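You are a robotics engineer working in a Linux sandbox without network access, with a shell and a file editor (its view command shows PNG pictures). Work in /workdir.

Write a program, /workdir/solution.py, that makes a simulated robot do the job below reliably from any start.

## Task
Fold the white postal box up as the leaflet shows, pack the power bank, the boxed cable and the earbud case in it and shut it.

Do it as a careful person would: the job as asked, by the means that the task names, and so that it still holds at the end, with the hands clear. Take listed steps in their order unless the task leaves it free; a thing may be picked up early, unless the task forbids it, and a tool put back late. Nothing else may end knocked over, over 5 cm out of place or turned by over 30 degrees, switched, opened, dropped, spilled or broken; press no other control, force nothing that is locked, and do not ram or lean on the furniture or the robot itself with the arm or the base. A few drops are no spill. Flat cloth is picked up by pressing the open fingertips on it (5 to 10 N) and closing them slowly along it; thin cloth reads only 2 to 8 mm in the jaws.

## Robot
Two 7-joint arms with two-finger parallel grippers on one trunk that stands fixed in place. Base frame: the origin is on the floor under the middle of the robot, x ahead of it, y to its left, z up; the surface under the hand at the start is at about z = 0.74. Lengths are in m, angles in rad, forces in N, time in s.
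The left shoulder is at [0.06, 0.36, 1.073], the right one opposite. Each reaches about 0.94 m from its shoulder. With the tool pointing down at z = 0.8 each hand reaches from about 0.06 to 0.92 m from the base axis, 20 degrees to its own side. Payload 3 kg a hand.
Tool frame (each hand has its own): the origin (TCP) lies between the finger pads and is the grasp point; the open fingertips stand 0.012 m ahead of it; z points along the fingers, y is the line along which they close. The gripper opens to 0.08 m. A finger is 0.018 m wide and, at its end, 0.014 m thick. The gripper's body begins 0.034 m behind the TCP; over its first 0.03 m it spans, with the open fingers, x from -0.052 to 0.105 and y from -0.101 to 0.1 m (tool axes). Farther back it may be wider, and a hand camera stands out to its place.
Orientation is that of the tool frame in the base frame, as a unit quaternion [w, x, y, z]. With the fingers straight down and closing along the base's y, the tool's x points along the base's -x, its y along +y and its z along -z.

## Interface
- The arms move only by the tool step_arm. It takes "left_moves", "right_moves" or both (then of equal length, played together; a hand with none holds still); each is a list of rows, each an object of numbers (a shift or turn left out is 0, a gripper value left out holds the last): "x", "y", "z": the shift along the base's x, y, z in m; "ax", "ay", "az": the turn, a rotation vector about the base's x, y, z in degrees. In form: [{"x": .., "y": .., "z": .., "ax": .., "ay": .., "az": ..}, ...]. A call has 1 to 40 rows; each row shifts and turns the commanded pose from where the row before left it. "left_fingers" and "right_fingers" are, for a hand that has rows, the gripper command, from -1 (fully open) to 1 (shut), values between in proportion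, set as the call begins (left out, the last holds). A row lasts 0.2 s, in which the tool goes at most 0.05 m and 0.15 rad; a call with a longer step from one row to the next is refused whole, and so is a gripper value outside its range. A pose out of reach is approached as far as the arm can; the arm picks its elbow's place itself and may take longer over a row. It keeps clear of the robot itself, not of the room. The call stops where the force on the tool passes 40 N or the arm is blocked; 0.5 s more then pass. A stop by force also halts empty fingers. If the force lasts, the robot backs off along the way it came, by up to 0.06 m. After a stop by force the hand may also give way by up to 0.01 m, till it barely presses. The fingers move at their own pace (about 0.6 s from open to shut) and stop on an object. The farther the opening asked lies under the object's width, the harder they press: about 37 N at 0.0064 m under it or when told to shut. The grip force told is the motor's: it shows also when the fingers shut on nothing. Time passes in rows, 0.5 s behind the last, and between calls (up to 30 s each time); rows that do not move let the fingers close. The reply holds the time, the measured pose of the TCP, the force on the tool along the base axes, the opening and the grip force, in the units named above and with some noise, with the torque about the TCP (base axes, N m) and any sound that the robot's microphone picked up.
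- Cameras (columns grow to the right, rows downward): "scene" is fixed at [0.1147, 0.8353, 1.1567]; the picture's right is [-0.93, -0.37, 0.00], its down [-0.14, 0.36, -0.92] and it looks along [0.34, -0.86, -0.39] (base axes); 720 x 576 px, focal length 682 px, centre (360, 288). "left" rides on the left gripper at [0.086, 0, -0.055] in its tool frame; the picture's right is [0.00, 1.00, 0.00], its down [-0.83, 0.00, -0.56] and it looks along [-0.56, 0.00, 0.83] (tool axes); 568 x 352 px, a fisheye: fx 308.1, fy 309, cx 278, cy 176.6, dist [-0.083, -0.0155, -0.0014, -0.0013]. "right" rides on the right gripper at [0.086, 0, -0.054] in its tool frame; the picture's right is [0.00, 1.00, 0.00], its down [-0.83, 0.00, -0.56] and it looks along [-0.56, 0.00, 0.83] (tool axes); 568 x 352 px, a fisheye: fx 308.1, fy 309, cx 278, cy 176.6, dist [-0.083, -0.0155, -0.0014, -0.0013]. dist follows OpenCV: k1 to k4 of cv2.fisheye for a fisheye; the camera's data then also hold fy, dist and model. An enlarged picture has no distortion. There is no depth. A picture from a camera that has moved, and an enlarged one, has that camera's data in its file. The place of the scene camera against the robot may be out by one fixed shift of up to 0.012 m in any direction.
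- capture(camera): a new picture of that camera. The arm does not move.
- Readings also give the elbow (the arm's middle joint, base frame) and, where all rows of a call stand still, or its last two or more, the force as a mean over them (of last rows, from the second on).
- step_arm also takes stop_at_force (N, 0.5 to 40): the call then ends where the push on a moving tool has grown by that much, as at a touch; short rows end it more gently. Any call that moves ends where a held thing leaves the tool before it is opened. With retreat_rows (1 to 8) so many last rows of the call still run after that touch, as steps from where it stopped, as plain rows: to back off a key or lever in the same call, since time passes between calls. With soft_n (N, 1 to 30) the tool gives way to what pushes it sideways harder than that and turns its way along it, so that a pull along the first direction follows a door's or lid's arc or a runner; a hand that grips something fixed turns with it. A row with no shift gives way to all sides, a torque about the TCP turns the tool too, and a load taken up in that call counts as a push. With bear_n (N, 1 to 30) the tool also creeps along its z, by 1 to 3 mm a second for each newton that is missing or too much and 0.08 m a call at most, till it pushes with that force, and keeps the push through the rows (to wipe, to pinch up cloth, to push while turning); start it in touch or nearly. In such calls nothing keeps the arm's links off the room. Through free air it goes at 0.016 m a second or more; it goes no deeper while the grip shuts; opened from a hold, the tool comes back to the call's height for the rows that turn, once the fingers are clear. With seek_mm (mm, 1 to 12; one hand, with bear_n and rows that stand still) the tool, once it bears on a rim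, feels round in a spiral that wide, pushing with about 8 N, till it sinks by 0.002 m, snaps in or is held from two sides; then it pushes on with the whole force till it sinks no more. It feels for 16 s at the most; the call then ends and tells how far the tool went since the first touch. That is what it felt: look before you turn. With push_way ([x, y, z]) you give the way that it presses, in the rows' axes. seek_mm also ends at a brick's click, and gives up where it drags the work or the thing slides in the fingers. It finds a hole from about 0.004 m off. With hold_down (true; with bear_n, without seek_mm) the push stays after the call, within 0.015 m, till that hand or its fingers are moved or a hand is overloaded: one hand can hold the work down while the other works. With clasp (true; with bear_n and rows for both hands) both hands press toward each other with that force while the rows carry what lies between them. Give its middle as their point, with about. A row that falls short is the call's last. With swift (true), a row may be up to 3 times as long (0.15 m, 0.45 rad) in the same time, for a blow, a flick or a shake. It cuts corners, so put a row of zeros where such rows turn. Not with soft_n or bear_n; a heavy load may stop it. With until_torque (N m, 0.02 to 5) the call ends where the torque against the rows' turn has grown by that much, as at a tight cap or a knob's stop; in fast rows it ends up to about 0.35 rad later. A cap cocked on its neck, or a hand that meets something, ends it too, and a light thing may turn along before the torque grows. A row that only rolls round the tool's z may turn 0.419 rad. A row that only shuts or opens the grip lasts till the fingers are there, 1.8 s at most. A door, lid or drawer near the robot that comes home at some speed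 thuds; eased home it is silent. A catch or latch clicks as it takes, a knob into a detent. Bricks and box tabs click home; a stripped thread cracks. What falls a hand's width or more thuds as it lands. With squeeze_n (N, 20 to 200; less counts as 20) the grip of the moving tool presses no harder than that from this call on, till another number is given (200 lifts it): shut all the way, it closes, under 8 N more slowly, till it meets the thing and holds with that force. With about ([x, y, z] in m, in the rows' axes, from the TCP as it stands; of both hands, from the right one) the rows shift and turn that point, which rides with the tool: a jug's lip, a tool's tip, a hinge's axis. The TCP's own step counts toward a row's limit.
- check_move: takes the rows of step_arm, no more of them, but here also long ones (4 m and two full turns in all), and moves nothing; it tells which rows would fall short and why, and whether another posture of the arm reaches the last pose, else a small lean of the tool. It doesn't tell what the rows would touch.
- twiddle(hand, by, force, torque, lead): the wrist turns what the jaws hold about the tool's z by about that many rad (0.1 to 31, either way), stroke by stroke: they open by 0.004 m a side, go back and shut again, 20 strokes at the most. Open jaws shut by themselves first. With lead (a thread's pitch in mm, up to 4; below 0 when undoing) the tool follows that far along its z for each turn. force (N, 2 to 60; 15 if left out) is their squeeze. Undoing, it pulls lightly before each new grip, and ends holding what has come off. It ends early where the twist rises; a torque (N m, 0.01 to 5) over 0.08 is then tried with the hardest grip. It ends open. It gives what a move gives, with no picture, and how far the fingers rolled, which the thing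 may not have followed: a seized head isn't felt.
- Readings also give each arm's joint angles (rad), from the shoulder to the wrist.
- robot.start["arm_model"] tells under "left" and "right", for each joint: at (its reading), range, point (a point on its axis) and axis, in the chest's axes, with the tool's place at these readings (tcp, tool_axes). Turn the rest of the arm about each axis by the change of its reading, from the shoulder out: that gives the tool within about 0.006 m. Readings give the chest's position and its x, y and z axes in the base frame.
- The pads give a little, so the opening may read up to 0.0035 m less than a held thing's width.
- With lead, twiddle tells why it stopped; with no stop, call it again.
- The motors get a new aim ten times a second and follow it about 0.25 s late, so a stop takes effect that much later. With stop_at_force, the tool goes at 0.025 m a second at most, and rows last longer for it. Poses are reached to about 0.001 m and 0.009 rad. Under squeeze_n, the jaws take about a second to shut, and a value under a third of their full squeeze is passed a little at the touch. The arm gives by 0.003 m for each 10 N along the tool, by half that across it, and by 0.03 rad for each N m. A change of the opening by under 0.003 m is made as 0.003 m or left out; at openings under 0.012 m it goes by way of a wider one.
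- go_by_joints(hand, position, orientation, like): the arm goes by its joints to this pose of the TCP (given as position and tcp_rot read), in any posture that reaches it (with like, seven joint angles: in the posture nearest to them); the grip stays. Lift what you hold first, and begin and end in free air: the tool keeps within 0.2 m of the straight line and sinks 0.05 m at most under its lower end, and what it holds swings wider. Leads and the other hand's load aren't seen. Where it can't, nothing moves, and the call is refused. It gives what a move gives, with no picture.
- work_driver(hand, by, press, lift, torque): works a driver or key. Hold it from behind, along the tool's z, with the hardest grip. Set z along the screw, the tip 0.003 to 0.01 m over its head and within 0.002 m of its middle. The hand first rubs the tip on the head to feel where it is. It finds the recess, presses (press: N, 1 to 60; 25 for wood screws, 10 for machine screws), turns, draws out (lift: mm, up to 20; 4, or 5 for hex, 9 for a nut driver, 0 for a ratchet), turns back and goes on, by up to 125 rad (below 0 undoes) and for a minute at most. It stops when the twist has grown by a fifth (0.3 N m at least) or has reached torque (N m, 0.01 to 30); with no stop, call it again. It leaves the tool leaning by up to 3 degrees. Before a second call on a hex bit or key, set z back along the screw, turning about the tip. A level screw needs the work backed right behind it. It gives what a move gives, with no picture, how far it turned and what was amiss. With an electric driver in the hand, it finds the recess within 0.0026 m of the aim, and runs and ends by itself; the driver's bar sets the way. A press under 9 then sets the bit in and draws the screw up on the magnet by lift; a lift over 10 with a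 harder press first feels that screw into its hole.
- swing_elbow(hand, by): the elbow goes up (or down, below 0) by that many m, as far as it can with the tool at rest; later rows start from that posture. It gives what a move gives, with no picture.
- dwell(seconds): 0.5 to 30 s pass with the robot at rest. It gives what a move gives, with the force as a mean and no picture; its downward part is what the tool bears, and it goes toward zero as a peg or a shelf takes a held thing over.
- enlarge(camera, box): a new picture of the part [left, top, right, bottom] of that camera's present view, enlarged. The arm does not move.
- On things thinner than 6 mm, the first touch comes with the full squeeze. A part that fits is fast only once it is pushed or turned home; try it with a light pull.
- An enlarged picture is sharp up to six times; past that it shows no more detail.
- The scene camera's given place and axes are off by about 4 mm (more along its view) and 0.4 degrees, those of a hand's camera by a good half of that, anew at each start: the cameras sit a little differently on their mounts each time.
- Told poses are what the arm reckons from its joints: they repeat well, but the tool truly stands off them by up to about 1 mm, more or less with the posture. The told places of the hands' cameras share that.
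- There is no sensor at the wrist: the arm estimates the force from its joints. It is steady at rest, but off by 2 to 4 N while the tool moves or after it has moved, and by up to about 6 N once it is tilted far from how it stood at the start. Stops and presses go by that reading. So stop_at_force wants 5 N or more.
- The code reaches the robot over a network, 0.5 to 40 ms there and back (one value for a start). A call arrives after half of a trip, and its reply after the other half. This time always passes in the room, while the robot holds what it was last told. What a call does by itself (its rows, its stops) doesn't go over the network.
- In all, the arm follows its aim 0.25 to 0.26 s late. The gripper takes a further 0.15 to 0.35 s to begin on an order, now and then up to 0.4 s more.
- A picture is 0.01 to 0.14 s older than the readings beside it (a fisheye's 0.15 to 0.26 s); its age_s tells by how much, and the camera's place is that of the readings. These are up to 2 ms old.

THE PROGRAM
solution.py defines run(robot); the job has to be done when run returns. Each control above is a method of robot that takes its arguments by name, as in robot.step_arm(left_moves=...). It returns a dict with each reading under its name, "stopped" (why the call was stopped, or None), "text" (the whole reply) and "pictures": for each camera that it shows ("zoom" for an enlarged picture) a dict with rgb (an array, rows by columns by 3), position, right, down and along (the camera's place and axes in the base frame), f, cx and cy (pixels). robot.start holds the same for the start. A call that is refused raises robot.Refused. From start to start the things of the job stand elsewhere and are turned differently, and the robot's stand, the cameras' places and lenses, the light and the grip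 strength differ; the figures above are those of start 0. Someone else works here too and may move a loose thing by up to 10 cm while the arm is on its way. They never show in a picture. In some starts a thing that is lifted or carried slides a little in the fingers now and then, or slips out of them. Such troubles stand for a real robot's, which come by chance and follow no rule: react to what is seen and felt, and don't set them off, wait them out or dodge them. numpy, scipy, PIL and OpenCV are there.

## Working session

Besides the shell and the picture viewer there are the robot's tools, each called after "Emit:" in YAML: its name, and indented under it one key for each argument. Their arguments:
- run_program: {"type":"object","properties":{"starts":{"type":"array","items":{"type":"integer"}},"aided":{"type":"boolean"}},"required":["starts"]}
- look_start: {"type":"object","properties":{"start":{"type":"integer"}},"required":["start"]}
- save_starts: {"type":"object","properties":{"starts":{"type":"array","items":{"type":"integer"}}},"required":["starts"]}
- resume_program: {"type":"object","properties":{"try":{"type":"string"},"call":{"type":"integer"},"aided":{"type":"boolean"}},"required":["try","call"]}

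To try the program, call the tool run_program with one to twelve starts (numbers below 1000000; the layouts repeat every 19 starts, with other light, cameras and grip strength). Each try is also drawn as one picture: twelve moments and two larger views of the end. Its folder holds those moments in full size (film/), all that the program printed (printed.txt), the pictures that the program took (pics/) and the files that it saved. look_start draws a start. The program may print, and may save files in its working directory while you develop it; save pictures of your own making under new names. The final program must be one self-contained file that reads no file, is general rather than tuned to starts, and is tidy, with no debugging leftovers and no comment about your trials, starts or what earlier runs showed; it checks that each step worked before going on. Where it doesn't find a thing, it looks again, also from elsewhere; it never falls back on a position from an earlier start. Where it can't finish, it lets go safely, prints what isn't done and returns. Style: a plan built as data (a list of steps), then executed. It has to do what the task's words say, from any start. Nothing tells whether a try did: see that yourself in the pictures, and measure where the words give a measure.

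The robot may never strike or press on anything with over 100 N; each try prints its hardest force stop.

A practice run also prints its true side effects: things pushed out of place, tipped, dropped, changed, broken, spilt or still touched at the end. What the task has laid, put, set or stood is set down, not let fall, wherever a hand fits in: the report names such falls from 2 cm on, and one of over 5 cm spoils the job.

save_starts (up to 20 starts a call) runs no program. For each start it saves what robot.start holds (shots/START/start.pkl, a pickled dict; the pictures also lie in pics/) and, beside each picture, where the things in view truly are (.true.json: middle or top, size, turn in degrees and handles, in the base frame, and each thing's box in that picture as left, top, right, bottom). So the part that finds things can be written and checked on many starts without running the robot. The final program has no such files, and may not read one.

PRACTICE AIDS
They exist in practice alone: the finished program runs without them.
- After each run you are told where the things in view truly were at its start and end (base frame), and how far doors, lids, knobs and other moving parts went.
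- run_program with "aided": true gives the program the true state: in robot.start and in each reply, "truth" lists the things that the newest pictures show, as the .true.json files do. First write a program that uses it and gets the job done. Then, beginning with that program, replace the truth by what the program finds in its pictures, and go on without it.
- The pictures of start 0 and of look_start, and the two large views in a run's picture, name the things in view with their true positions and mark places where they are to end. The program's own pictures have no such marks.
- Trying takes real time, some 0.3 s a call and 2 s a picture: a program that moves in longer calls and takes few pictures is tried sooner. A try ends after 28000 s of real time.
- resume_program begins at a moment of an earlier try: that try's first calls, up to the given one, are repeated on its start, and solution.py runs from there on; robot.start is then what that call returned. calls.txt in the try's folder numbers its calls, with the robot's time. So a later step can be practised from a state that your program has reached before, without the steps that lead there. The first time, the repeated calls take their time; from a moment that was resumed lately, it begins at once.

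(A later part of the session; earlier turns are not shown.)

```bash
cd /workdir && cat dev/core.py
```

```text
"""Fold the postal box, pack the three things in it and shut it."""
from collections import namedtuple
from contextlib import suppress
from functools import partial
from itertools import product

import cv2
import numpy as np
from scipy.ndimage import binary_fill_holes
from scipy.optimize import least_squares
from scipy.spatial.transform import Rotation

HANDS = ("left", "right")
TABLE_Z = 0.74
DOWN = np.diag([-1.0, 1.0, -1.0])
ELBOW_UP = [0.0, -0.3, 0.0, 2.6, 0.0, 0.85, 0.0]
ELBOW_OUT = [-1.0, 0.65, 1.35, 2.5, -0.85, 0.85, 0.97]      # leaves room for the other wrist
TIP = 12            # the fingertips stand this far ahead of the TCP
SHOULDER = (0.06, 0.36)
ELBOW_ROOM = 0.305  # nearer to its shoulder than this, a hand can only stay low over the table
REACH = 0.785       # and farther from it, the wrist doesn't get


def sin(degrees):
    return np.sin(np.radians(degrees))


def cos(degrees):
    return np.cos(np.radians(degrees))


def turn(axis, degrees):
    return Rotation.from_euler(axis, degrees, degrees=True).as_matrix()


def steps(first, last, most):
    """Values from first to last, both included, at most `most` apart."""
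    return np.linspace(first, last, int(np.ceil(abs(last - first) / most)) + 1)


def off_shoulder(place):
    """The shortest shift that gives the elbow room with the hand at `place`."""
    way = np.array([place[0] - SHOULDER[0], place[1] - np.copysign(SHOULDER[1], place[1]), 0])
    return way * max(ELBOW_ROOM / np.linalg.norm(way) - 1, 0)


class Failed(Exception):
    """A step did not do what it should."""


class Slipped(Failed):
    """A move ended because what was between the jaws came free."""


class Cramped(Failed):
    """A move ended because the arm would meet the robot's body."""


# ---------------------------------------------------------------- moving the arms

class Arms:
    """Turns lists of poses (place in m, rotation matrix) into rows for step_arm."""

    def __init__(self, robot):
        self.robot = robot
        self.last, self.sounds = robot.start, ""
        self.aim = {hand: self.pose(hand) for hand in HANDS}

    def pose(self, hand):
        w, x, y, z = self.last[hand + "_tcp_rot"]
        return np.array(self.last[hand + "_position"]), Rotation.from_quat([x, y, z, w]).as_matrix()

    def force(self, hand):
        return np.array(self.last[hand + "_force"])

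    def opening(self, hand):
        return 1000 * self.last[hand + "_opening"]

    def rows(self, hand, poses, pace, spin):
        """The poses passed row by row, no more than `pace` mm and `spin` degrees apart."""
        out, (p, r) = [], self.aim[hand]
        for q, s in poses:
            w = Rotation.from_matrix(s @ r.T).as_rotvec()
            n = int(np.ceil(max(1e-6, 1000 * np.linalg.norm(q - p) / pace, np.degrees(np.linalg.norm(w)) / spin)))
            out += [(p + (q - p) * k / n, Rotation.from_rotvec(w * k / n).as_matrix() @ r) for k in range(1, n + 1)]
            p, r = q, s
        return out

    def deltas(self, hand, path):
        out, (p, r) = [], self.aim[hand]
        for q, s in path:
            w = Rotation.from_matrix(s @ r.T).as_rotvec(degrees=True)
            out.append(dict(zip(("x", "y", "z", "ax", "ay", "az"), map(float, (*(q - p), *w)))))
            p, r = q, s
        return out

    def move(self, goals, pace=40, spin=8, jaws=None, rest=0, **options):
        """Takes each hand of `goals` through its poses; `jaws` gives openings in mm."""
        paths = {hand: self.rows(hand, poses or [self.aim[hand]], pace, spin) for hand, poses in goals.items()}
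        length = max(map(len, paths.values())) + rest
        paths = {hand: path + [path[-1]] * (length - len(path)) for hand, path in paths.items()}
        for hand, width in (jaws or {}).items():
            options[hand + "_fingers"] = float(1 - width / 40)
        for i in range(0, length, 40):
            moves = {hand + "_moves": self.deltas(hand, path[i:i + 40]) for hand, path in paths.items()}
            self.last = self.robot.step_arm(**moves, **options)
            self.sounds += str(self.last.get("heard", ""))
            trouble = self.last["stopped"] or next((v for k, v in self.last.items() if "out of reach" in k), None)
            if trouble:
                self.aim.update({hand: self.pose(hand) for hand in paths})
                kind = Slipped if "left the tool" in trouble else Cramped if "robot's body" in trouble else Failed
                raise kind("the arm stopped: %s" % trouble)
            self.aim.update({hand: path[i:i + 40][-1] for hand, path in paths.items()})

    def by_joints(self, hand, pose, posture, roll):
        """Takes the hand to the pose, if possible in that posture, with the wrist turned on by `roll` degrees."""
        x, y, z, w = map(float, Rotation.from_matrix(pose[1]).as_quat())
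        like = [*posture[:6], posture[6] + float(np.radians(roll))]
        for _ in range(2):
            with suppress(self.robot.Refused):
                self.last = self.robot.go_by_joints(hand=hand, position=pose[0].tolist(), orientation=[w, x, y, z], like=like)
                self.aim[hand] = self.pose(hand)
                return
            self.move({hand: [pose]})

    def reckon(self, hand):
        """For a hand at rest in free air: catches up with its true aim, which creeps a little under load."""
        if np.linalg.norm(self.aim[hand][0] - self.pose(hand)[0]) > 0.002:
            self.aim[hand] = self.pose(hand)

    def grip(self, hand, width, **options):
        self.move({hand: []}, jaws={hand: width}, **options)

    def wait(self, seconds):
        self.last = self.robot.dwell(seconds=seconds)


class Frame:
    """The box's own axes, in mm: origin on the table under the middle of its floor, x away from
    the robot, y toward the lid. With the lid on the robot's right they are a mirror image, and
    the two arms swap their parts."""

    def __init__(self, x, y, yaw):
        self.x, self.y, self.yaw = x, y, yaw
        self.mirror = 1 if cos(yaw) > 0 else -1
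        self.origin = np.array([x, y, TABLE_Z])
        self.axes = turn("z", yaw) @ np.diag([self.mirror, 1, 1])
        self.lid_hand, self.front_hand = HANDS[::self.mirror]

    def world(self, point):
        return self.origin + np.asarray(point, float) @ self.axes.T / 1000

    def local(self, point):
        return 1000 * (np.asarray(point, float) - self.origin) @ self.axes

    def pose(self, point, yaw, lean=(0, 0), part=(0, 0)):
        """The tool's pose that puts a part of the fingertips at `point`. The fingers point down, the
        camera is toward -x turned by `yaw`, and the wrist leans toward +x and +y by `lean` degrees.
        `part` is the way from the middle of the tips to that part, before the leaning."""
        tilt = turn("y", lean[0]) @ turn("x", -lean[1])
        place = np.asarray(point, float) - tilt @ [*part, -TIP]
        return self.world(place), self.axes @ tilt @ turn("z", yaw) @ DOWN @ np.diag([1, self.mirror, 1])
```

```bash
cd /workdir && cat dev/eyes.py
```

```text
# ---------------------------------------------------------------- the things, in mm

HALF = 1.4          # half the card's thickness; the creases lie this high over the table
ITEMS = {"earbud case": (56, 44), "power bank": (98, 46), "boxed cable": (92, 44)}
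ITEM_HEIGHT = 21
TINTS = {           # log(red / blue) and log(red / green), less those of the table
    "table": (0, 0), "card": (-0.44, -0.21),
    "earbud case": (-0.87, -0.06), "power bank": (0.3, 0.55), "boxed cable": (-1.1, -0.82),
}


def dotted(corners, gap=5):
    """Points all round a polygon, about `gap` apart."""
    ends = np.array(corners, float)
    return np.concatenate([a + (b - a) * t[:, None] for a, b in zip(ends, np.roll(ends, -1, 0))
                           for t in [np.linspace(0, 1, int(np.linalg.norm(b - a) / gap) + 1, endpoint=False)]])


def cut_blank():
    """For each panel: the panel it hangs on, a point of its crease, the way out from there, its rim."""
    panels = {}
    for name, parent, crease, half in (
            ("floor", None, 1, [(101.6, -76.6), (101.6, 76.6)]),
            ("front wall", "floor", -76.6, [(102, -121.6), (102, -76.6)]),
            ("wall top", "front wall", -121.6, [(97, -128.5), (97, -119.8)]),
            ("inner wall", "wall top", -128.5, [(39, -172), (39, -175), (72, -175), (72, -172), (96, -172), (96, -128.5)]),
            ("back wall", "floor", 76.6, [(101, 76.6), (101, 121.6)]),
            ("lid", "back wall", 121.6, [(97, 121.6), (97, 264.6)]),
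            ("lid flap", "lid", 264.6, [(92, 264.6), (81.5, 301.5)])):
        panels[name] = parent, (0, crease), (0, np.sign(crease)), dotted(half + [(-x, y) for x, y in half[::-1]])
    for side, word in SIDES.items():
        for name, parent, crease, corners in (
                ("side", "floor", (101.6, 0), [(101.6, -73.1), (146.5, -73.1), (146.5, 73.1), (101.6, 73.1)]),
                ("front ear", word + "side", (0, -73.1), [(104.5, -73.1), (104.5, -133), (136, -133), (145, -114), (145, -73.1)]),
                ("back ear", word + "side", (0, 73.1), [(104.5, 73.1), (145, 73.1), (145, 108), (136, 126), (104.5, 126)]),
                ("wing", "lid", (97, 0), [(97, 126), (108, 131), (120, 143), (134, 168), (134, 244), (97, 258)])):
            crease = np.multiply(crease, (side, 1))
            panels[word + name] = parent, crease, np.sign(crease), dotted(np.multiply(corners, (side, 1))[::side])
    return panels


SIDES = {1: "far ", -1: "near "}
PANELS = cut_blank()
PLACE = {"x": 0.01, "y": 0.01, "yaw": 3}
MOUNTS = {hand: ["%s camera %d" % (hand, i) for i in range(6)] for hand in HANDS}


def placed(state):
    return Frame(state["x"], state["y"], state["yaw"])


def folded(state):
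    """Each panel's rim and normal in the base frame, with the box placed and folded as `state` says."""
    box = placed(state)
    moves, faces = {None: (box.axes, 1000 * box.origin + [0, 0, HALF])}, {}
    for name, (parent, crease, out, rim) in PANELS.items():
        rot, shift = moves[parent]
        fold = cv2.Rodrigues(np.radians(state.get(name, 0)) * np.array([out[1], -out[0], 0.0]))[0]
        rot, shift = moves[name] = rot @ fold, shift + rot @ ((np.eye(3) - fold)[:, :2] @ crease)
        faces[name] = (rim @ rot[:, :2].T + shift) / 1000, rot[:, 2]
    return faces


def hanging_on(name):
    """The panel and all those that turn with it."""
    return [name] + [n for child, panel in PANELS.items() if panel[0] == name for n in hanging_on(child)]


# ---------------------------------------------------------------- seeing

Place = namedtuple("Place", "middle angle doubt")
CELL = 0.0025
GRID = np.stack(np.meshgrid(np.arange(0.1, 1.1, CELL), np.arange(-0.9, 0.9, CELL), indexing="ij"), -1)


def sample(image, pixels):
    pixels = pixels.astype(np.float32)
    return cv2.remap(image, pixels[..., 0], pixels[..., 1], cv2.INTER_LINEAR)


def block(pose, *spans):
    """Points that fill a block, given by its spans in mm along the axes of a tool at `pose`."""
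    return pose[0] + np.stack(np.meshgrid(*(np.linspace(*span, 7) for span in spans)), -1).reshape(-1, 3) @ pose[1].T / 1000


def cells(points):
    """Column and row in GRID of points of the base frame."""
    return np.round((np.asarray(points)[..., :2] - GRID[0, 0])[..., ::-1] / CELL).astype(np.int32)


class Picture:
    """A picture of a hand's camera, with its pixels sorted by their tint."""

    def __init__(self, hand, shot, state, hidden):
        """`hidden` lists clouds of points behind which nothing can be seen."""
        self.hand, self.shot = hand, shot
        rgb = shot["rgb"].astype(np.float32)
        self.blue = cv2.GaussianBlur(rgb[..., 2], (0, 0), 0.7)
        level = np.log(cv2.GaussianBlur(rgb, (0, 0), 0.9) + 4)
        tint, lit = level[..., :1] - level[..., :0:-1], level.max(-1) > np.log(32)
        cover = np.zeros(lit.shape, np.uint8)
        for cloud in hidden:
            ahead = cloud[(cloud - shot["position"]) @ shot["along"] > 0.01]
            if len(ahead):
                cv2.fillConvexPoly(cover, cv2.convexHull(np.int32(self.project(state, ahead))), 1)
        lit &= cover == 0
        warm = lit & (tint[..., 0] > 0.36) & (np.abs(tint[..., 1] - 0.45 * tint[..., 0]) < 0.1)
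        tint = tint - (np.median(tint[warm], 0) if warm.any() else (0.55, 0.25))
        off = np.array([np.hypot(tint[..., 0] - a, 1.5 * (tint[..., 1] - b)) for a, b in TINTS.values()])
        self.shows = {name: np.float32(lit & (off.argmin(0) == i) & (off[i] < (0.6 if name in ITEMS else 0.35))) for i, name in enumerate(TINTS)}
        self.shows["anything"] = np.float32(lit)

    def camera(self, state):
        """The camera's place and axes, corrected for how it sits on its mount."""
        axes = np.array([self.shot[key] for key in ("right", "down", "along")], float)
        error = np.array([state[key] for key in MOUNTS[self.hand]])
        return self.shot["position"] + error[:3] @ axes / 1000, cv2.Rodrigues(np.radians(error[3:]))[0] @ axes

    def project(self, state, points):
        (place, axes), shot = self.camera(state), self.shot
        seen = (points - place) @ axes.T
        off = np.linalg.norm(seen[..., :2], axis=-1, keepdims=True) + 1e-9
        angle = np.arctan2(off, seen[..., 2:])
        near = np.minimum(angle, 1.15)
        radius = angle * np.polyval([*shot["dist"][::-1], 1], near ** 2)
        return seen[..., :2] / off * radius * (shot["f"], shot["fy"]) + (shot["cx"], shot["cy"])

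    def from_above(self, state, name, height, grid=GRID):
        """Where on a level plane, `height` mm over the table, the picture shows that tint."""
        points = np.dstack([grid, np.full(grid.shape[:2], TABLE_Z + height / 1000)])
        return sample(self.shows[name], self.project(state, points)) > 0.5

    def standing(self, state, name, floor, grid):
        """Where that item stands on a level plane: its top shows there, and the table or the card doesn't show at its foot."""
        top, foot = floor + ITEM_HEIGHT - 3, floor + 7
        return self.from_above(state, name, top, grid) & ~self.from_above(state, "table", foot, grid) & ~self.from_above(state, "card", foot, grid)

    def rims(self, state, faces):
        """The rim, in pixels, of each panel's face toward the camera."""
        place = self.camera(state)[0]
        rims = [rim + np.sign((place - rim[0]) @ normal) * HALF / 1000 * normal for rim, normal in faces.values()]
        return np.split(self.project(state, np.concatenate(rims)), np.cumsum([len(rim) for rim in rims])[:-1])

    def outline(self, state):
        """All rim points, the way out of their panel, that panel's name, and which lie on the white outline.
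        The outside of the finished front is shaded and takes on the table's tint, so the white ends at its top."""
        faces = folded(state)
        rims = dict(zip(faces, self.rims(state, faces)))
        cover, ways = np.zeros(self.blue.shape, np.float32), []
        for rim in rims.values():
            cv2.fillPoly(cover, [np.int32(8 * rim)], 1, shift=3)
            way = (np.roll(rim, -1, 0) - np.roll(rim, 1, 0))[:, ::-1] * (1, -1) * np.sign(cv2.contourArea(np.float32(rim), True))
            ways.append(way / (np.linalg.norm(way, axis=1, keepdims=True) + 1e-9))
        rim, normal = faces["front wall"]
        if state["wall top"] and normal @ (self.camera(state)[0] - rim[0]) < 0:
            for name, white in (("front wall", 0), ("wall top", 1)):
                cv2.fillPoly(cover, [np.int32(8 * rims[name])], white, shift=3)
        points, ways = np.concatenate(list(rims.values())), np.concatenate(ways)
        inside, *outside = sample(cover, points[:, None] + ways[:, None] * [[-2], [2.5], [6]]).T
        return points, ways, np.repeat(list(rims), list(map(len, rims.values()))), (inside > 0.5) & (np.max(outside, 0) < 0.2)

    def edges(self, state, reach, panels):
        """For points on the outline: their numbers, the nearby edge from card to table, and the way out."""
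        points, ways, names, outer = self.outline(state)
        along = np.arange(-reach - 3, reach + 3.1, 0.5)
        across = points[:, None] + ways[:, None] * along[:, None]
        card, table, blue = (sample(image, across) for image in (self.shows["card"], self.shows["table"], self.blue))
        beyond = table + card * (names == "wall top")[:, None]
        drop = (blue[:, 5:-7] - blue[:, 7:-5]) * (card[:, :-12] > 0.5) * (beyond[:, 12:] > 0.5)
        best = (drop * (1 - 0.3 * np.abs(along[6:-6]) / reach)).argmax(1)
        weight = np.maximum(drop, 0) ** 2 * (np.abs(np.arange(drop.shape[1]) - best[:, None]) <= 2)
        found = np.flatnonzero(outer & np.isin(names, panels) & (weight.max(1) > 25))
        offset = weight[found] @ along[6:-6] / weight[found].sum(1)
        return found, points[found] + ways[found] * offset[:, None], ways[found]

    def agreement(self, state, panels=tuple(PANELS)):
        """How many points of these panels' rims lie on an edge of the card, and how many pixels of their faces on card
        and on bare table. The outside of a wall is lit by the table and takes its tint, so that doesn't count against it."""
        faces, place = folded(state), self.camera(state)[0]
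        cover, shaded = np.zeros((2, *self.blue.shape), np.uint8)
        for pixels, (name, (rim, normal)) in zip(self.rims(state, faces), faces.items()):
            if name in panels:
                outside = normal @ (place - rim[0]) < 0 and normal[2] > -0.5
                cv2.fillPoly(shaded if outside else cover, [np.int32(8 * pixels)], 1, shift=3)
        points, ways, names, _ = self.outline(state)
        across = (points[:, None] + ways[:, None] * [[-2], [2]])[np.isin(names, panels)]
        card, table, blue = (sample(image, across) for image in (self.shows["card"], self.shows["table"], self.blue))
        step = np.clip(4 * np.abs(np.log((blue[:, 0] + 1) / (blue[:, 1] + 1))), 0, 1)
        return np.array([card[:, 0] @ (0.6 * table[:, 1] + 0.4 * step),
                         self.shows["card"][cover + shaded > 0].sum(), self.shows["table"][cover > shaded].sum()])


def fitted(state, pictures, leeway, reaches=(8, 4, 2), panels=tuple(PANELS)):
    """The state that lays the box's outline best on the pictures; `leeway` tells how far each number may be off."""
    def changed(by):
        return {**state, **{key: state[key] + step * size for (key, size), step in zip(leeway.items(), by)}}

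    def misfit(by):
        trial = changed(by)
        faces = folded(trial)
        return np.concatenate([0.7 * by] + [((np.concatenate(picture.rims(trial, faces))[found] - edge) * way).sum(1)
                                            for picture, (found, edge, way) in zip(pictures, edges)])

    by = np.zeros(len(leeway))
    for reach in reaches:
        edges = [picture.edges(changed(by), reach, panels) for picture in pictures]
        by = np.clip(least_squares(misfit, by, loss="cauchy", f_scale=reach / 3, max_nfev=8).x, -4, 4)
    return changed(by)


def likeness(state, pictures, panels=tuple(PANELS)):
    return sum(picture.agreement(state, panels) for picture in pictures) @ (1, 0.03, -0.06)


def find_box(state, pictures, yaws, within, reach):
    """The state with the box moved, by `reach` at most, to where its footprint matches the pictures best."""
    table = np.any([picture.from_above(state, "table", 2) for picture in pictures], 0)
    card = np.any([picture.from_above(state, "card", 2) for picture in pictures], 0)
    seen, best = np.float32(np.where(table, -1, card & within))[::2, ::2], (-np.inf, state)
    too_far = np.linalg.norm(GRID[::2, ::2] - (state["x"], state["y"]), axis=-1) > reach
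    for yaw in yaws:
        shape = np.zeros((140, 140), np.float32)
        for rim, _ in folded({**state, "x": 0, "y": 0, "yaw": yaw}).values():
            cv2.fillPoly(shape, [np.int32(np.round(rim[:, 1::-1] / (2 * CELL) + 70))], 1)
        template = 2 * shape - cv2.dilate(shape, np.ones((9, 9)))
        scores = cv2.filter2D(seen, -1, template, borderType=cv2.BORDER_CONSTANT)
        scores[too_far] = -np.inf
        if scores.max() > best[0]:
            x, y = GRID[::2, ::2][np.unravel_index(scores.argmax(), scores.shape)]
            best = scores.max(), {**state, "x": x, "y": y, "yaw": yaw}
    return best[1]


def find_table(state, pictures):
    """The cells of the table's top on which nothing tall stands, and all the cells within its edges.
    Wood that doesn't lie level with the top shows in a different cell in each picture."""
    wood, seen = (np.sum([picture.from_above(state, name, 0) for picture in pictures], 0) for name in ("table", "anything"))
    bare = np.uint8((wood > 0) & (2 * wood >= seen) | footprint(state, 10))
    bare = binary_fill_holes(cv2.morphologyEx(bare, cv2.MORPH_OPEN, np.ones((12, 12))))
    top = cv2.morphologyEx(np.uint8(bare), cv2.MORPH_OPEN, np.ones((100, 100)))
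    require(top.any(), "the table isn't found")
    return top > 0, cv2.fillConvexPoly(np.zeros_like(top), cv2.convexHull(cv2.findNonZero(top)), 1) > 0


def find_item(state, picture, name, within):
    """The item's middle, the direction of its length, and by how many mm its size is off; None if it isn't in view."""
    def largest_patch(grid, allowed):
        patch = np.uint8(picture.standing(state, name, 0, grid) & allowed)
        _, labels, stats, _ = cv2.connectedComponentsWithStats(cv2.morphologyEx(patch, cv2.MORPH_CLOSE, np.ones((5, 5))))
        return grid[labels == 1 + stats[1:, 4].argmax()] if len(stats) > 1 else None

    rough = largest_patch(GRID, within)
    if rough is None:
        return None
    grid = rough.mean(0) + np.stack(np.meshgrid(*[np.arange(-0.08, 0.08, 0.0006)] * 2, indexing="ij"), -1)
    column, row = np.moveaxis(np.clip(cells(grid), 0, np.array(within.shape[::-1]) - 1), -1, 0)
    patch = largest_patch(grid, within[row, column])
    if patch is None:
        return None
    middle, size, angle = cv2.minAreaRect(np.float32(1000 * patch))
    doubt = np.abs(np.sort(size)[::-1] - ITEMS[name]).max()
    return Place(np.array(middle) / 1000, (angle + 90 * (size[1] > size[0])) % 180, doubt) if doubt < 25 else None


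def find_fallen(state, pictures, name):
    """For an item that has fallen on the box and may lie any way up, the block that fits its silhouettes best:
    its middle and its half length, width and thickness as vectors. None if it doesn't show there."""
    def halves(pose):
        return (Rotation.from_rotvec(pose[3:]).as_matrix() * (*ITEMS[name], ITEM_HEIGHT)).T / 2000

    def misfit(pose):
        corners = pose[:3] + list(product((-1, 1), repeat=3)) @ halves(pose)
        off = np.concatenate([(picture.project(state, corners) @ ways).max(0) - reach for picture, reach in reaches.items()])
        return np.where(off > 0, 0.4 * off, off)        # the walls may hide a part of it

    ways, reaches = np.array([cos(range(0, 360, 30)), sin(range(0, 360, 30))]), {}
    for picture in pictures:
        labels = cv2.connectedComponents(np.uint8(picture.shows[name]))[1]
        hull = cv2.convexHull(np.int32(np.concatenate(picture.rims(state, folded(state)))))
        counts = np.bincount((labels * cv2.fillConvexPoly(np.zeros_like(labels), hull, 1)).ravel(), minlength=2)[1:]
        if counts.max() > 30:
            reaches[picture] = (np.argwhere(labels == 1 + counts.argmax())[:, ::-1] @ ways).max(0)
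    if len(reaches) < 3:
        return None
    fits = (least_squares(misfit, [*placed(state).world((0, 0, 30)), *guess], x_scale=[0.03] * 3 + [1] * 3, loss="soft_l1", max_nfev=40)
            for guess in Rotation.from_euler("xyz", list(product((0, 70), (-40, 40), (0, 45, 90, 135))), degrees=True).as_rotvec())
    pose = min(fits, key=lambda fit: fit.cost).x
    return pose[:3], halves(pose)


def sticking_out(state, picture, name, pose):
    """How far the item in the jaws of a tool at `pose` reaches toward the camera, in mm."""
    along = np.arange(0, 85)
    line = (pose[0] + along[:, None] / 1000 * pose[1][:, 0])[None, :, :2]
    return (along * picture.standing(state, name, 1000 * (pose[0][2] - TABLE_Z) - TIP - 6, line)).max()


def measured(state, pictures, moved, leeway):
    """The state brought up to date with the pictures; `moved` gives, for panels that were moved, the angles to try.
    An even number of panels is tried pair by pair, an odd one panel by panel."""
    loose = {panel for name in moved for panel in hanging_on(name)}
    if leeway:
        state = fitted(state, pictures, leeway, (20, 8, 3), [name for name in PANELS if name not in loose])
    groups = list(zip(*[iter(moved)] * (2 - len(moved) % 2)))
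    for number, names in enumerate(groups):
        later = {panel for group in groups[number + 1:] for name in group for panel in hanging_on(name)}
        panels = [panel for panel in PANELS if panel not in later]
        trials = ({**state, **dict(zip(names, angles))} for angles in product(*(moved[name][::2 * len(names)] for name in names)))
        state = max(trials, key=lambda trial: likeness(trial, pictures, panels))
    return fitted(state, pictures, {**leeway, **dict.fromkeys(moved, 4)}, (4, 2))
```

```bash
cd /workdir && sed -n 1,480p dev/fold.py
```

```text
# ---------------------------------------------------------------- the job

FINGER = 14                     # a fingertip's thickness
SAFE = 80                       # the fingertips travel at this height
LOW = 34                        # and at this one close to a shoulder
LIGHT = (15, 13, 11)            # the forces in N against a flap's edge that are tried to lift it by friction
FIRM = (19, 22, 16)             # and those for a stiff crease
HOLD = 26                       # the force that holds the box down meanwhile
GRIP = 6                        # an item is held with the fingertips this far over its bottom
FRONT = (45, 6.9, 43.5)         # front wall, wall top and inner wall
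LOCKED = {"front wall": 89.5, "wall top": 82, "inner wall": 97,
          **{word + name: 90 for word in SIDES.values() for name in ("side", "front ear")}}
ANY_ANGLE = range(124)
BERTHS = {                      # where each item's middle is to lie, and how far behind that it is gripped
    "earbud case": (0, -27, 0), "power bank": (-49, 3, 18), "boxed cable": (49, 3, 18),
}
ROOM = Frame(0, 0, 0)
OWN_SIDE = dict(zip(HANDS, (1, -1)))
OTHER = dict(zip(HANDS, HANDS[::-1]))

# The item that is being carried: the tool's pose on the table where it lay, and how far over that it is held.
Load = namedtuple("Load", "hand name foot held")

# What a stretch of work needs, in the box's axes: the rectangles that have to be free of items,
# how far toward the robot it needs the table, and the outermost points that each wrist is taken to.
Work = namedtuple("Work", "room bed lid_wrist front_wrist")
ON_FRONT = Work([(-195, 195, -250, 375), (-90, 90, -315, 0)], -168, [(0, 55)], [(-150, -150), (167, -88)])
ON_BACK = Work([(-195, 195, -130, 375)], -125, [], [(165, 88), (110, 156)])
ON_LID = Work(ON_BACK.room, -168, [(-65, 372), (106, 317), (49, 21)], [(49, 21), (0, 102)])


def from_shoulder(hand, places):
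    return np.linalg.norm(places - np.multiply(SHOULDER, (1, OWN_SIDE[hand])), axis=-1)


def chain(lengths, angles):
    """The end of a row of panels folded by `angles`: how far out, how high, and its slope."""
    slopes = np.cumsum(angles)
    return np.dot(lengths, cos(slopes)), np.dot(lengths, sin(slopes)), slopes[-1]


def patch(polygons, margin=0):
    """The cells of GRID within `margin` mm of these polygons."""
    free = np.ones(GRID.shape[:2], np.uint8)
    for polygon in polygons:
        cv2.fillPoly(free, [cells(polygon)], 0)
    return cv2.distanceTransform(free, cv2.DIST_L2, 5) * CELL * 1000 <= margin


def rectangle(frame, left, right, front, back):
    return frame.world([(left, front, 0), (right, front, 0), (right, back, 0), (left, back, 0)])


def footprint(state, margin):
    return patch([rim for rim, _ in folded(state).values()], margin)


def require(condition, complaint):
    if not condition:
        raise Failed(complaint)


class Flap:
    """A flap's place, and how the outer finger's pad meets its edge."""

    def __init__(self, box, hinge, out, yaw, aside, width=80):
        """The wrist leans `aside` degrees toward the camera, so that one corner of the pad is the lowest."""
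        self.box, self.hinge, self.out = box, np.array(hinge), np.array(out)
        self.yaw, self.aside, self.width = yaw, aside, width
        self.outward = box.axes @ [*out, 0]

    def pose(self, along, up, tilt=2.5):
        """The tool's pose with the pad's corner that far out from the hinge and that high.
        The wrist is tilted a little away from the flap, so that this corner bites into its edge."""
        camera = -np.array([cos(self.yaw), sin(self.yaw)])
        part = self.width / 2 * self.out + 8.5 * np.sign(self.aside) * camera
        lean = self.aside * camera + tilt * self.out
        return self.box.pose((*(self.hinge + along * self.out), up), self.yaw, lean, part)

    def corner(self, pose):
        """How far out and how high the pad's corner is with the tool at `pose`."""
        place, rot = self.pose(0, 0)
        point = self.box.local(pose[0] + pose[1] @ rot.T @ (self.box.world((*self.hinge, 0)) - place))
        return (point[:2] - self.hinge) @ self.out, point[2]


class Job:
    def __init__(self, robot):
        self.robot, self.arms = robot, Arms(robot)
        self.state = dict.fromkeys([*PLACE, *PANELS, *MOUNTS["left"], *MOUNTS["right"]], 0.0)
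        self.unsure = {}            # panels moved since the last look, and the angles that they may stand at
        self.items = {}             # where each item was last seen
        self.holds = {}             # where each hand holds the box down
        self.stock_pictures = []    # those taken after the last mishap
        self.load = None
        self.postures = ELBOW_OUT, ELBOW_OUT        # of the arms at the lid's end and at the front
        self.table = self.within = self.target = self.room = None
        self.attempt = 0

    @property
    def box(self):
        return placed(self.state)

    # ------------------------------------------------------------ getting about

    def go(self, hand, poses, **options):
        self.holds.pop(hand, None)
        self.arms.move({hand: poses}, **options)

    def insist(self, hand, pose, **options):
        """Goes on to the pose although the card, slipping between the fingers, ends the move early."""
        for _ in range(20):
            with suppress(Slipped):
                return self.go(hand, [pose], **options)
        raise Failed("the hand doesn't get on")

    def wait(self, seconds):
        """Gives a crease time to take its set, more of it at each attempt."""
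        self.arms.wait(min(seconds * (1 + self.attempt), 30))

    def raised(self, pose, height):
        return np.array([*pose[0][:2], max(pose[0][2], TABLE_Z + (height + TIP) / 1000)]), pose[1]

    def rise(self, hand, height=SAFE, **options):
        shift = off_shoulder(self.arms.aim[hand][0])
        if np.linalg.norm(shift) > 0.005:
            place, rot = self.raised(self.arms.aim[hand], LOW)
            self.insist(hand, (place, rot), **options)
            self.insist(hand, (place + shift, rot), **options)
        place, rot = self.raised(self.arms.aim[hand], height)
        if place[2] > self.arms.aim[hand][0][2] + 0.002:
            try:
                self.insist(hand, (place, rot), **options)
            except Cramped:
                self.insist(hand, (place + [0.05, 0, 0], rot), **options)

    def in_lane(self, pose, y):
        """The same pose at travelling height in the lane at y, off the other hand."""
        x, _, z = self.box.local(pose[0])
        return self.raised((self.box.world((x, y, z)), pose[1]), SAFE)

    def leave(self, hand, lane):
        self.rise(hand)
        self.go(hand, [self.in_lane(self.arms.aim[hand], lane)])

    def park(self, hand, y, yaw, posture=ELBOW_OUT):
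        """Takes the hand aside and gives its arm a fresh posture there."""
        pose = placed({**self.target, "x": max(self.target["x"], 0.46)}).pose((0, y, max(170, self.height("floor") + 45)), yaw)
        with suppress(Failed):
            self.rise(hand)
            self.go(hand, [(pose[0], self.arms.aim[hand][1])], jaws={hand: 80})
        require(self.arms.pose(hand)[0][2] > TABLE_Z + SAFE / 1000, "the hand doesn't come clear of the box")
        self.arms.by_joints(hand, pose, posture, -abs(yaw))

    def freshen(self, *postures):
        self.postures = postures or self.postures
        for hand in HANDS:
            with suppress(Failed):
                self.rise(hand, pace=15)
        self.park(self.box.lid_hand, 330, -90, self.postures[0])
        self.park(self.box.front_hand, -135, 90, self.postures[1])

    def press(self, hand, spot, yaw, lean, force, width=80):
        """Brings the fingertips down on the flat card, till they press straight down with that force."""
        def at(height):
            return self.box.pose((*spot, height), yaw, lean)

        hop = 14 if np.linalg.norm(self.arms.aim[hand][0] - at(0)[0]) < 0.03 else SAFE
        self.rise(hand, hop)
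        self.go(hand, [at(hop)], jaws={hand: width})
        self.go(hand, [at(14)], pace=25)
        free = self.arms.force(hand) * [1, 1, 0]
        self.go(hand, [at(2 * HALF - 0.2 * force)], pace=4, rest=1)
        for _ in range(3):
            lack = [0, 0, force] - (self.arms.force(hand) - free)
            if np.abs(lack).max() < 3:
                break
            place, rot = self.arms.aim[hand]
            self.go(hand, [(place - lack * [0.0003, 0.0003, 0.00025], rot)], pace=3, rest=1)

    def hold(self, hand, spot, yaw, lean, force, width=80):
        """One hand holds the box down there, and the other looks where the box lies then."""
        if self.holds.get(hand) != (spot, yaw, lean):
            self.stand_back(OTHER[hand])
            self.press(hand, spot, yaw, lean, force, width)
            self.look(OTHER[hand])
            off = self.arms.pose(hand)[0] - self.box.pose((*spot, 0), yaw, lean)[0]
            require(np.linalg.norm(off[:2]) < 0.008, "the box has moved")
            self.holds[hand] = spot, yaw, lean

    def let_go(self):
        """Puts back what is carried, and takes the hands off the box and apart, the higher one first."""
        if self.load and self.in_jaws(self.load.hand, self.load.name):
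            with suppress(Failed):
                self.put(self.load.foot)
        self.load = None
        for hand in sorted(HANDS, key=lambda hand: -self.arms.pose(hand)[0][2]):
            self.arms.aim[hand], opening = self.arms.pose(hand), self.arms.opening(hand)
            with suppress(Failed):
                if opening > 3:
                    self.insist(hand, self.arms.aim[hand], jaws={hand: 80 if self.unsure else min(opening + 7, 80)}, squeeze_n=200)
                self.rise(hand, pace=15)
                place, rot = self.arms.aim[hand]
                place = place + [0, 0.04 * OWN_SIDE[hand], 0]
                self.insist(hand, (place + off_shoulder(place), rot))

    # ------------------------------------------------------------ looking

    def picture(self, hand):
        own, other, jaw = self.arms.pose(hand), self.arms.pose(OTHER[hand]), self.arms.opening(hand) / 2
        hidden = [block(other, (-36, 36), (-104, 104), (-125, -32)), block(other, (-55, 55), (-55, 55), (-300, -50))]
        hidden += [block(own, (-11, 11), (max(jaw - 2, 30) * side, 66 * side), (-30, 13)) for side in SIDES]
        return Picture(hand, self.robot.capture(camera=hand)["pictures"][hand], self.state, hidden)

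    def stand_back(self, hand, view=None):
        """Takes the hand to where it sees the box from its own end and is out of the other's way."""
        view = view or (self.box.pose((0, -135, 170), 90) if hand == self.box.front_hand else self.box.pose((0, 330, 170), -90))
        (place, rot), view = self.arms.aim[hand], (view[0] + off_shoulder(view[0]), view[1])
        if np.linalg.norm(place - view[0]) > 0.01 or np.abs(rot - view[1]).max() > 0.05:
            self.go(hand, [self.raised((place, rot), SAFE), (view[0], rot), view], jaws={hand: 80}, rest=1)
            self.arms.reckon(hand)

    def believe(self, guess, pictures):
        """Measures where the box lies and how the panels stand that were moved, if the pictures bear that out."""
        hidden = "lid" in self.unsure or self.holds and "front wall" in self.unsure     # too little else shows to place the box by
        state = measured(guess, pictures, self.unsure, {} if hidden else PLACE)
        on_edge, on_card, on_table = sum(picture.agreement(state) for picture in pictures) / len(pictures)
        require(on_edge > 50 and on_table < 0.08 * on_card, "the box doesn't lie as expected")
        self.state, self.unsure = state, {}

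    def views(self, *hands):
        for hand in hands:
            self.stand_back(hand)
        return list(map(self.picture, hands))

    def look(self, *hands):
        self.believe(self.state, self.views(*hands))

    def look_over_lid(self):
        """Looks from above the lid, whose raised flap would hide it from farther back."""
        self.stand_back(self.box.lid_hand, self.box.pose((0, 220, 190), -90, (0, -15)))
        self.believe(self.state, [self.picture(self.box.lid_hand)])

    def find_box_again(self, pictures):
        found = find_box(self.state, pictures, self.state["yaw"] + steps(-45, 45, 3), self.table, 0.16)
        guesses = [measured(guess, pictures, self.unsure, PLACE) for guess in (self.state, found)]
        self.believe(max(guesses, key=lambda state: likeness(state, pictures)), pictures)

    def height(self, name):
        """How high the panel and what hangs on it reach over the flat card."""
        faces = folded(self.state)
        top = max(faces[panel][0][:, 2].max() for panel in hanging_on(name) if "ear" not in panel.split())
        return 1000 * (top - TABLE_Z) - HALF

    def overview(self):
        """Pictures of the whole table from high above; each attempt takes them from elsewhere."""
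        pictures, y = [], 200 + 50 * (self.attempt % 3)
        self.holds.clear()
        self.arms.move({hand: [self.raised(self.arms.aim[hand], 350)] for hand in HANDS}, jaws=dict.fromkeys(HANDS, 80))
        for x, lean in ((470, 0), (410, 22)):
            self.arms.move({hand: [ROOM.pose((x, y * side, 390), 0, (lean, 0))] for hand, side in OWN_SIDE.items()}, rest=1)
            pictures += map(self.picture, HANDS)
        return pictures

    def find_items(self, pictures):
        """Notes where the pictures show the items, and returns the names of those that they don't."""
        lost = []
        for name in ITEMS:
            places = [place for picture in pictures for place in [find_item(self.state, picture, name, self.within)] if place]
            if places:
                self.items[name] = min(places, key=lambda place: place.doubt)
            else:
                lost.append(name)
        return lost

    def survey(self):
        """Finds the blank, the table's free top and the items, and learns from the blank how the cameras sit."""
        pictures = self.overview()
        for hand, side in OWN_SIDE.items():
            self.arms.by_joints(hand, ROOM.pose((450, 200 * side, 230), -90 * side), ELBOW_OUT, -90)
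        self.arms.wait(0.5)
        close_ups = list(map(self.picture, HANDS))
        state = fitted(find_box(self.state, pictures, range(-178, 180, 3), True, np.inf), pictures, PLACE)
        mounts = {key: 2.5 if i < 3 else 0.3 for hand in HANDS for i, key in enumerate(MOUNTS[hand])}
        self.believe(fitted(state, pictures + close_ups, {**PLACE, **mounts}, (6, 3, 2)), pictures + close_ups)
        self.table, self.within = find_table(self.state, pictures)
        lost = self.find_items(pictures + close_ups)
        require(not lost, "not found: " + ", ".join(lost))

    def take_stock(self):
        """After a mishap: lets go, finds the box and the items anew, and puts the box back where it is worked."""
        self.let_go()
        if not self.target:
            return
        self.freshen()
        pictures = self.overview()
        self.find_items(pictures)
        self.find_box_again(pictures)
        self.freshen()
        self.stock_pictures = pictures + self.views(*HANDS)
        self.believe(self.state, self.stock_pictures[-2:])
        if self.state["back wall"] < 20 and self.astray() > 30:
            self.clear_the_way()
            self.drag()

    # ------------------------------------------------------------ making room

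    def outline_of(self, name):
        (length, width), item = ITEMS[name], self.items[name]
        return rectangle(Frame(*item.middle, item.angle), -length / 2, length / 2, -width / 2, width / 2)

    def on_the_way(self, share):
        """The state with the box dragged that share of the way to its target. One hand pressed on it
        hardly turns it, so while loose walls stand in the way of the other a small turn is left as it is."""
        spin = (self.target["yaw"] - self.state["yaw"] + 180) % 360 - 180
        if self.height("floor") >= 30 and not self.state["wall top"]:
            spin -= np.clip(spin, -6, 6)
        return {**self.state, "yaw": self.state["yaw"] + share * spin,
                **{key: self.state[key] + share * (self.target[key] - self.state[key]) for key in "xy"}}

    def astray(self):
        """How far the box's ends lie off their target; along the box it matters half as much."""
        ends = np.array([(0, -175, 0), (0, 300, 0)])
        return np.abs((placed(self.on_the_way(1)).local(self.box.world(ends)) - ends) * (1, 0.5, 0)).max()

    def make_room(self, work):
        """Picks a place for the box where the hands reach all that this work needs, and clears it."""
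        def cost(target):
            box, strain = placed(target), 0
            cramped = patch([rectangle(box, work.bed, 202, -195, 320)]) & ~self.table
            for hand, points in ((box.lid_hand, work.lid_wrist), (box.front_hand, work.front_wrist)):
                for point in points:
                    distance = from_shoulder(hand, box.world((*point, 0))[:2])
                    strain += max(ELBOW_ROOM - distance, 0, distance - REACH)
            return abs(target["x"] - wish["x"]) + abs(target["y"] - wish["y"]) / 2 + CELL * cramped.sum() / 20 + 30 * strain

        mirror, self.room = self.box.mirror, work.room
        wish = self.target or {"x": 0.5, "y": -0.06 * mirror, "yaw": 90 - 90 * mirror}
        self.target = min(({**wish, "x": x, "y": y * mirror} for x in steps(0.35, 0.72, 0.005) for y in steps(-0.26, 0.08, 0.01)), key=cost)
        self.clear_the_way()

    def needed(self):
        """The cells of the table where the box is dragged and worked."""
        worked = patch([rectangle(placed(self.target), *sides) for sides in self.room])
        return np.any([worked, *(footprint(self.on_the_way(share), 20) for share in steps(0, 1, 0.2))], 0)

    def clear_the_way(self):
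        """Sets aside the items that lie where the box is needed, or too close to a shoulder."""
        needed = self.needed()
        for name in sorted(ITEMS, key=lambda name: -abs(self.items[name].middle[1])):
            in_the_way = (patch([self.outline_of(name)]) & needed).any() or off_shoulder(self.items[name].middle).any()
            if in_the_way and not self.in_box(name):
                self.set_aside(name, *self.approach(name))

    def set_aside(self, name, hand, lean, grip=GRIP):
        """Takes the item under the hand to the nearest free spot, and sets it down with the wrist leaning by `lean`."""
        taken = self.needed() | ~self.table | patch([self.outline_of(other) for other in ITEMS if other != name], 15)
        room = cv2.distanceTransform(np.uint8(~taken), cv2.DIST_L2, 5) * CELL * 1000
        handy = (GRID[..., 0] > 0.39) & (np.abs(GRID[..., 1] - 0.35 * OWN_SIDE[hand]) < 0.27) & (from_shoulder(hand, GRID) < 0.74)
        spots = GRID[handy & (room > ITEMS[name][0] / 2 + 20)]
        require(len(spots), "there is no room for the %s" % name)
        spot = spots[np.linalg.norm(spots - self.items[name].middle, axis=1).argmin()]
        self.pick(hand, name, grip)
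        self.put(ROOM.pose((*1000 * spot, 0), 0, (lean, 0)))
        self.withdraw(hand)

    def take_by_wall(self):
        """Takes the finished front wall between the jaws. Returns the hand's pose for any state of the box."""
        hand = self.box.front_hand
        self.withdraw(self.box.lid_hand)
        self.go(hand, [self.box.pose((0, -73.2, z), 0) for z in (130, 60)], jaws={hand: 36})
        self.go(hand, [self.box.pose((0, -73.2, 25), 0)], pace=10)
        self.insist(hand, self.arms.aim[hand], jaws={hand: 0}, squeeze_n=20, rest=6)
        require(self.arms.opening(hand) > 5, "the front wall isn't in the jaws")
        return {hand: lambda box: box.pose((0, -73.2, 26), 0)}

    def take_by_pressing(self):
        """Presses fingertips on the card; once walls stand in the way one hand has to do. The wrists go
        ahead of the fingertips, which would otherwise dig in. Returns each hand's pose for any state of the box."""
        spots, grips = {self.box.lid_hand: ((0, 205), -90)}, {}
        if self.height("floor") < 30:
            spots[self.box.front_hand] = (0, -50), 90
        else:
            self.withdraw(self.box.front_hand)
        for hand, (spot, yaw) in spots.items():
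            lean = 0, 8 * np.sign(self.box.local(placed(self.on_the_way(1)).world((*spot, 0)))[1] - spot[1])
            self.press(hand, spot, yaw, lean, 11, 60)
            point = self.box.local(self.arms.aim[hand][0] + self.arms.aim[hand][1][:, 2] * TIP / 1000)
            grips[hand] = partial(Frame.pose, point=point, yaw=yaw, lean=lean)
        return grips

    def drag(self):
        """Slides the box toward its target, and looks how far it has come."""
        by_wall = self.state["wall top"] > 0
        grips = self.take_by_wall() if by_wall else self.take_by_pressing()
        states = [self.on_the_way(share) for share in steps(0, 1, min(2 / self.astray(), 0.5))]
        with suppress(Failed):
            self.arms.move({hand: [grip(placed(state)) for state in states] for hand, grip in grips.items()}, **({} if by_wall else {"bear_n": 9}))
        self.state = min(states, key=lambda state: sum(np.linalg.norm(grip(placed(state))[0] - self.arms.aim[hand][0]) for hand, grip in grips.items()))
        if by_wall:
            self.insist(self.box.front_hand, self.arms.aim[self.box.front_hand], jaws={self.box.front_hand: 36}, squeeze_n=200)
        self.arms.move({hand: [self.raised(self.arms.aim[hand], 60)] for hand in grips}, pace=20, rest=1)
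        for hand in grips:
            self.arms.reckon(hand)
        self.freshen()
        self.find_box_again(self.views(*HANDS))

    def square_up(self, tolerance):
        self.freshen()
        self.look(self.box.front_hand)
        for limit in (tolerance, 7, tolerance, tolerance, tolerance):
            if self.astray() <= limit:
                break
            self.drag()
        require(self.astray() < tolerance + 5 + 10 * self.attempt, "the box doesn't follow the fingers")

    # ------------------------------------------------------------ handling the items

    def withdraw(self, hand):
        """Takes the hand up and to its own side, clear of the box and the leaflet."""
        self.rise(hand, 170)
        place, rot = self.arms.aim[hand]
        y = OWN_SIDE[hand] * max(0.33, OWN_SIDE[hand] * self.state["y"] + 0.25)
        self.go(hand, [(np.array([max(self.target["x"], 0.43), y, place[2]]), rot)])

    def in_jaws(self, hand, name):
        return abs(self.arms.opening(hand) - ITEMS[name][1]) < 5

    def look_at(self, hand, name):
        near = np.linalg.norm(GRID - self.items[name].middle, axis=-1) < 0.17
        seen = find_item(self.state, self.picture(hand), name, self.within & near)
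        require(seen, "the %s isn't where it was expected" % name)
        self.items[name] = seen

    def approach(self, name, offset=0, looks=5):
        """Brings a hand over the item, `offset` mm from its middle toward what is to be its back end. Close to
        the shoulder the wrist leans away from it, along the item. Returns the hand and that lean."""
        hand = HANDS[int(self.items[name].middle[1] < 0)]
        side, blocked = OWN_SIDE[hand], self.within & ~self.table
        toward_camera = offset if hand == self.box.lid_hand else -offset

        def lean(yaw):
            return 20 * np.sign(off_shoulder(self.items[name].middle) @ (cos(yaw), sin(yaw), 0))

        def over(height, yaw):
            item = self.items[name]
            yaw += (item.angle - yaw + 90) % 180 - 90
            along = np.array([cos(yaw), sin(yaw)])
            return ROOM.pose((*(1000 * item.middle - toward_camera * along), height), yaw, lean(yaw) * along)

        def beside(height):
            place, rot = over(height, yaw)
            return place + off_shoulder(place), rot

        def awkward(yaw):
            place, rot = over(0, yaw)
            return abs(yaw * side + 60) + (patch([[place, place + 0.1 * rot[:, 0]]], 30) & blocked).sum()

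        self.withdraw(OTHER[hand])
        self.withdraw(hand)
        yaw = min((y for y in self.items[name].angle + np.array([-360, -180, 0, 180]) if -180 < y * side < 60), key=awkward)
        (x, _, _), (place, rot) = self.arms.aim[hand][0], beside(170)
        self.arms.by_joints(hand, (self.arms.aim[hand][0], rot), ELBOW_UP, yaw * side)
        height = 150
        self.go(hand, [(np.array([x, *place[1:]]), rot), beside(height)], jaws={hand: 80}, squeeze_n=200, rest=3)
        for number in range(looks):
            before = self.items[name].middle
            self.look_at(hand, name)
            if number and np.linalg.norm(self.items[name].middle - before) < 0.008:
                break
            height = LOW if lean(yaw) else 60
            self.go(hand, [beside(height), over(height, yaw)], rest=3)
        self.go(hand, [over(height, yaw)], jaws={hand: ITEMS[name][1] + 22})
        return hand, lean(yaw)

    def pick(self, hand, name, grip=GRIP):
        """Takes the item under the hand across its width; one that leans on the box, as low as the fingers get."""
        place, rot = self.arms.aim[hand]
```

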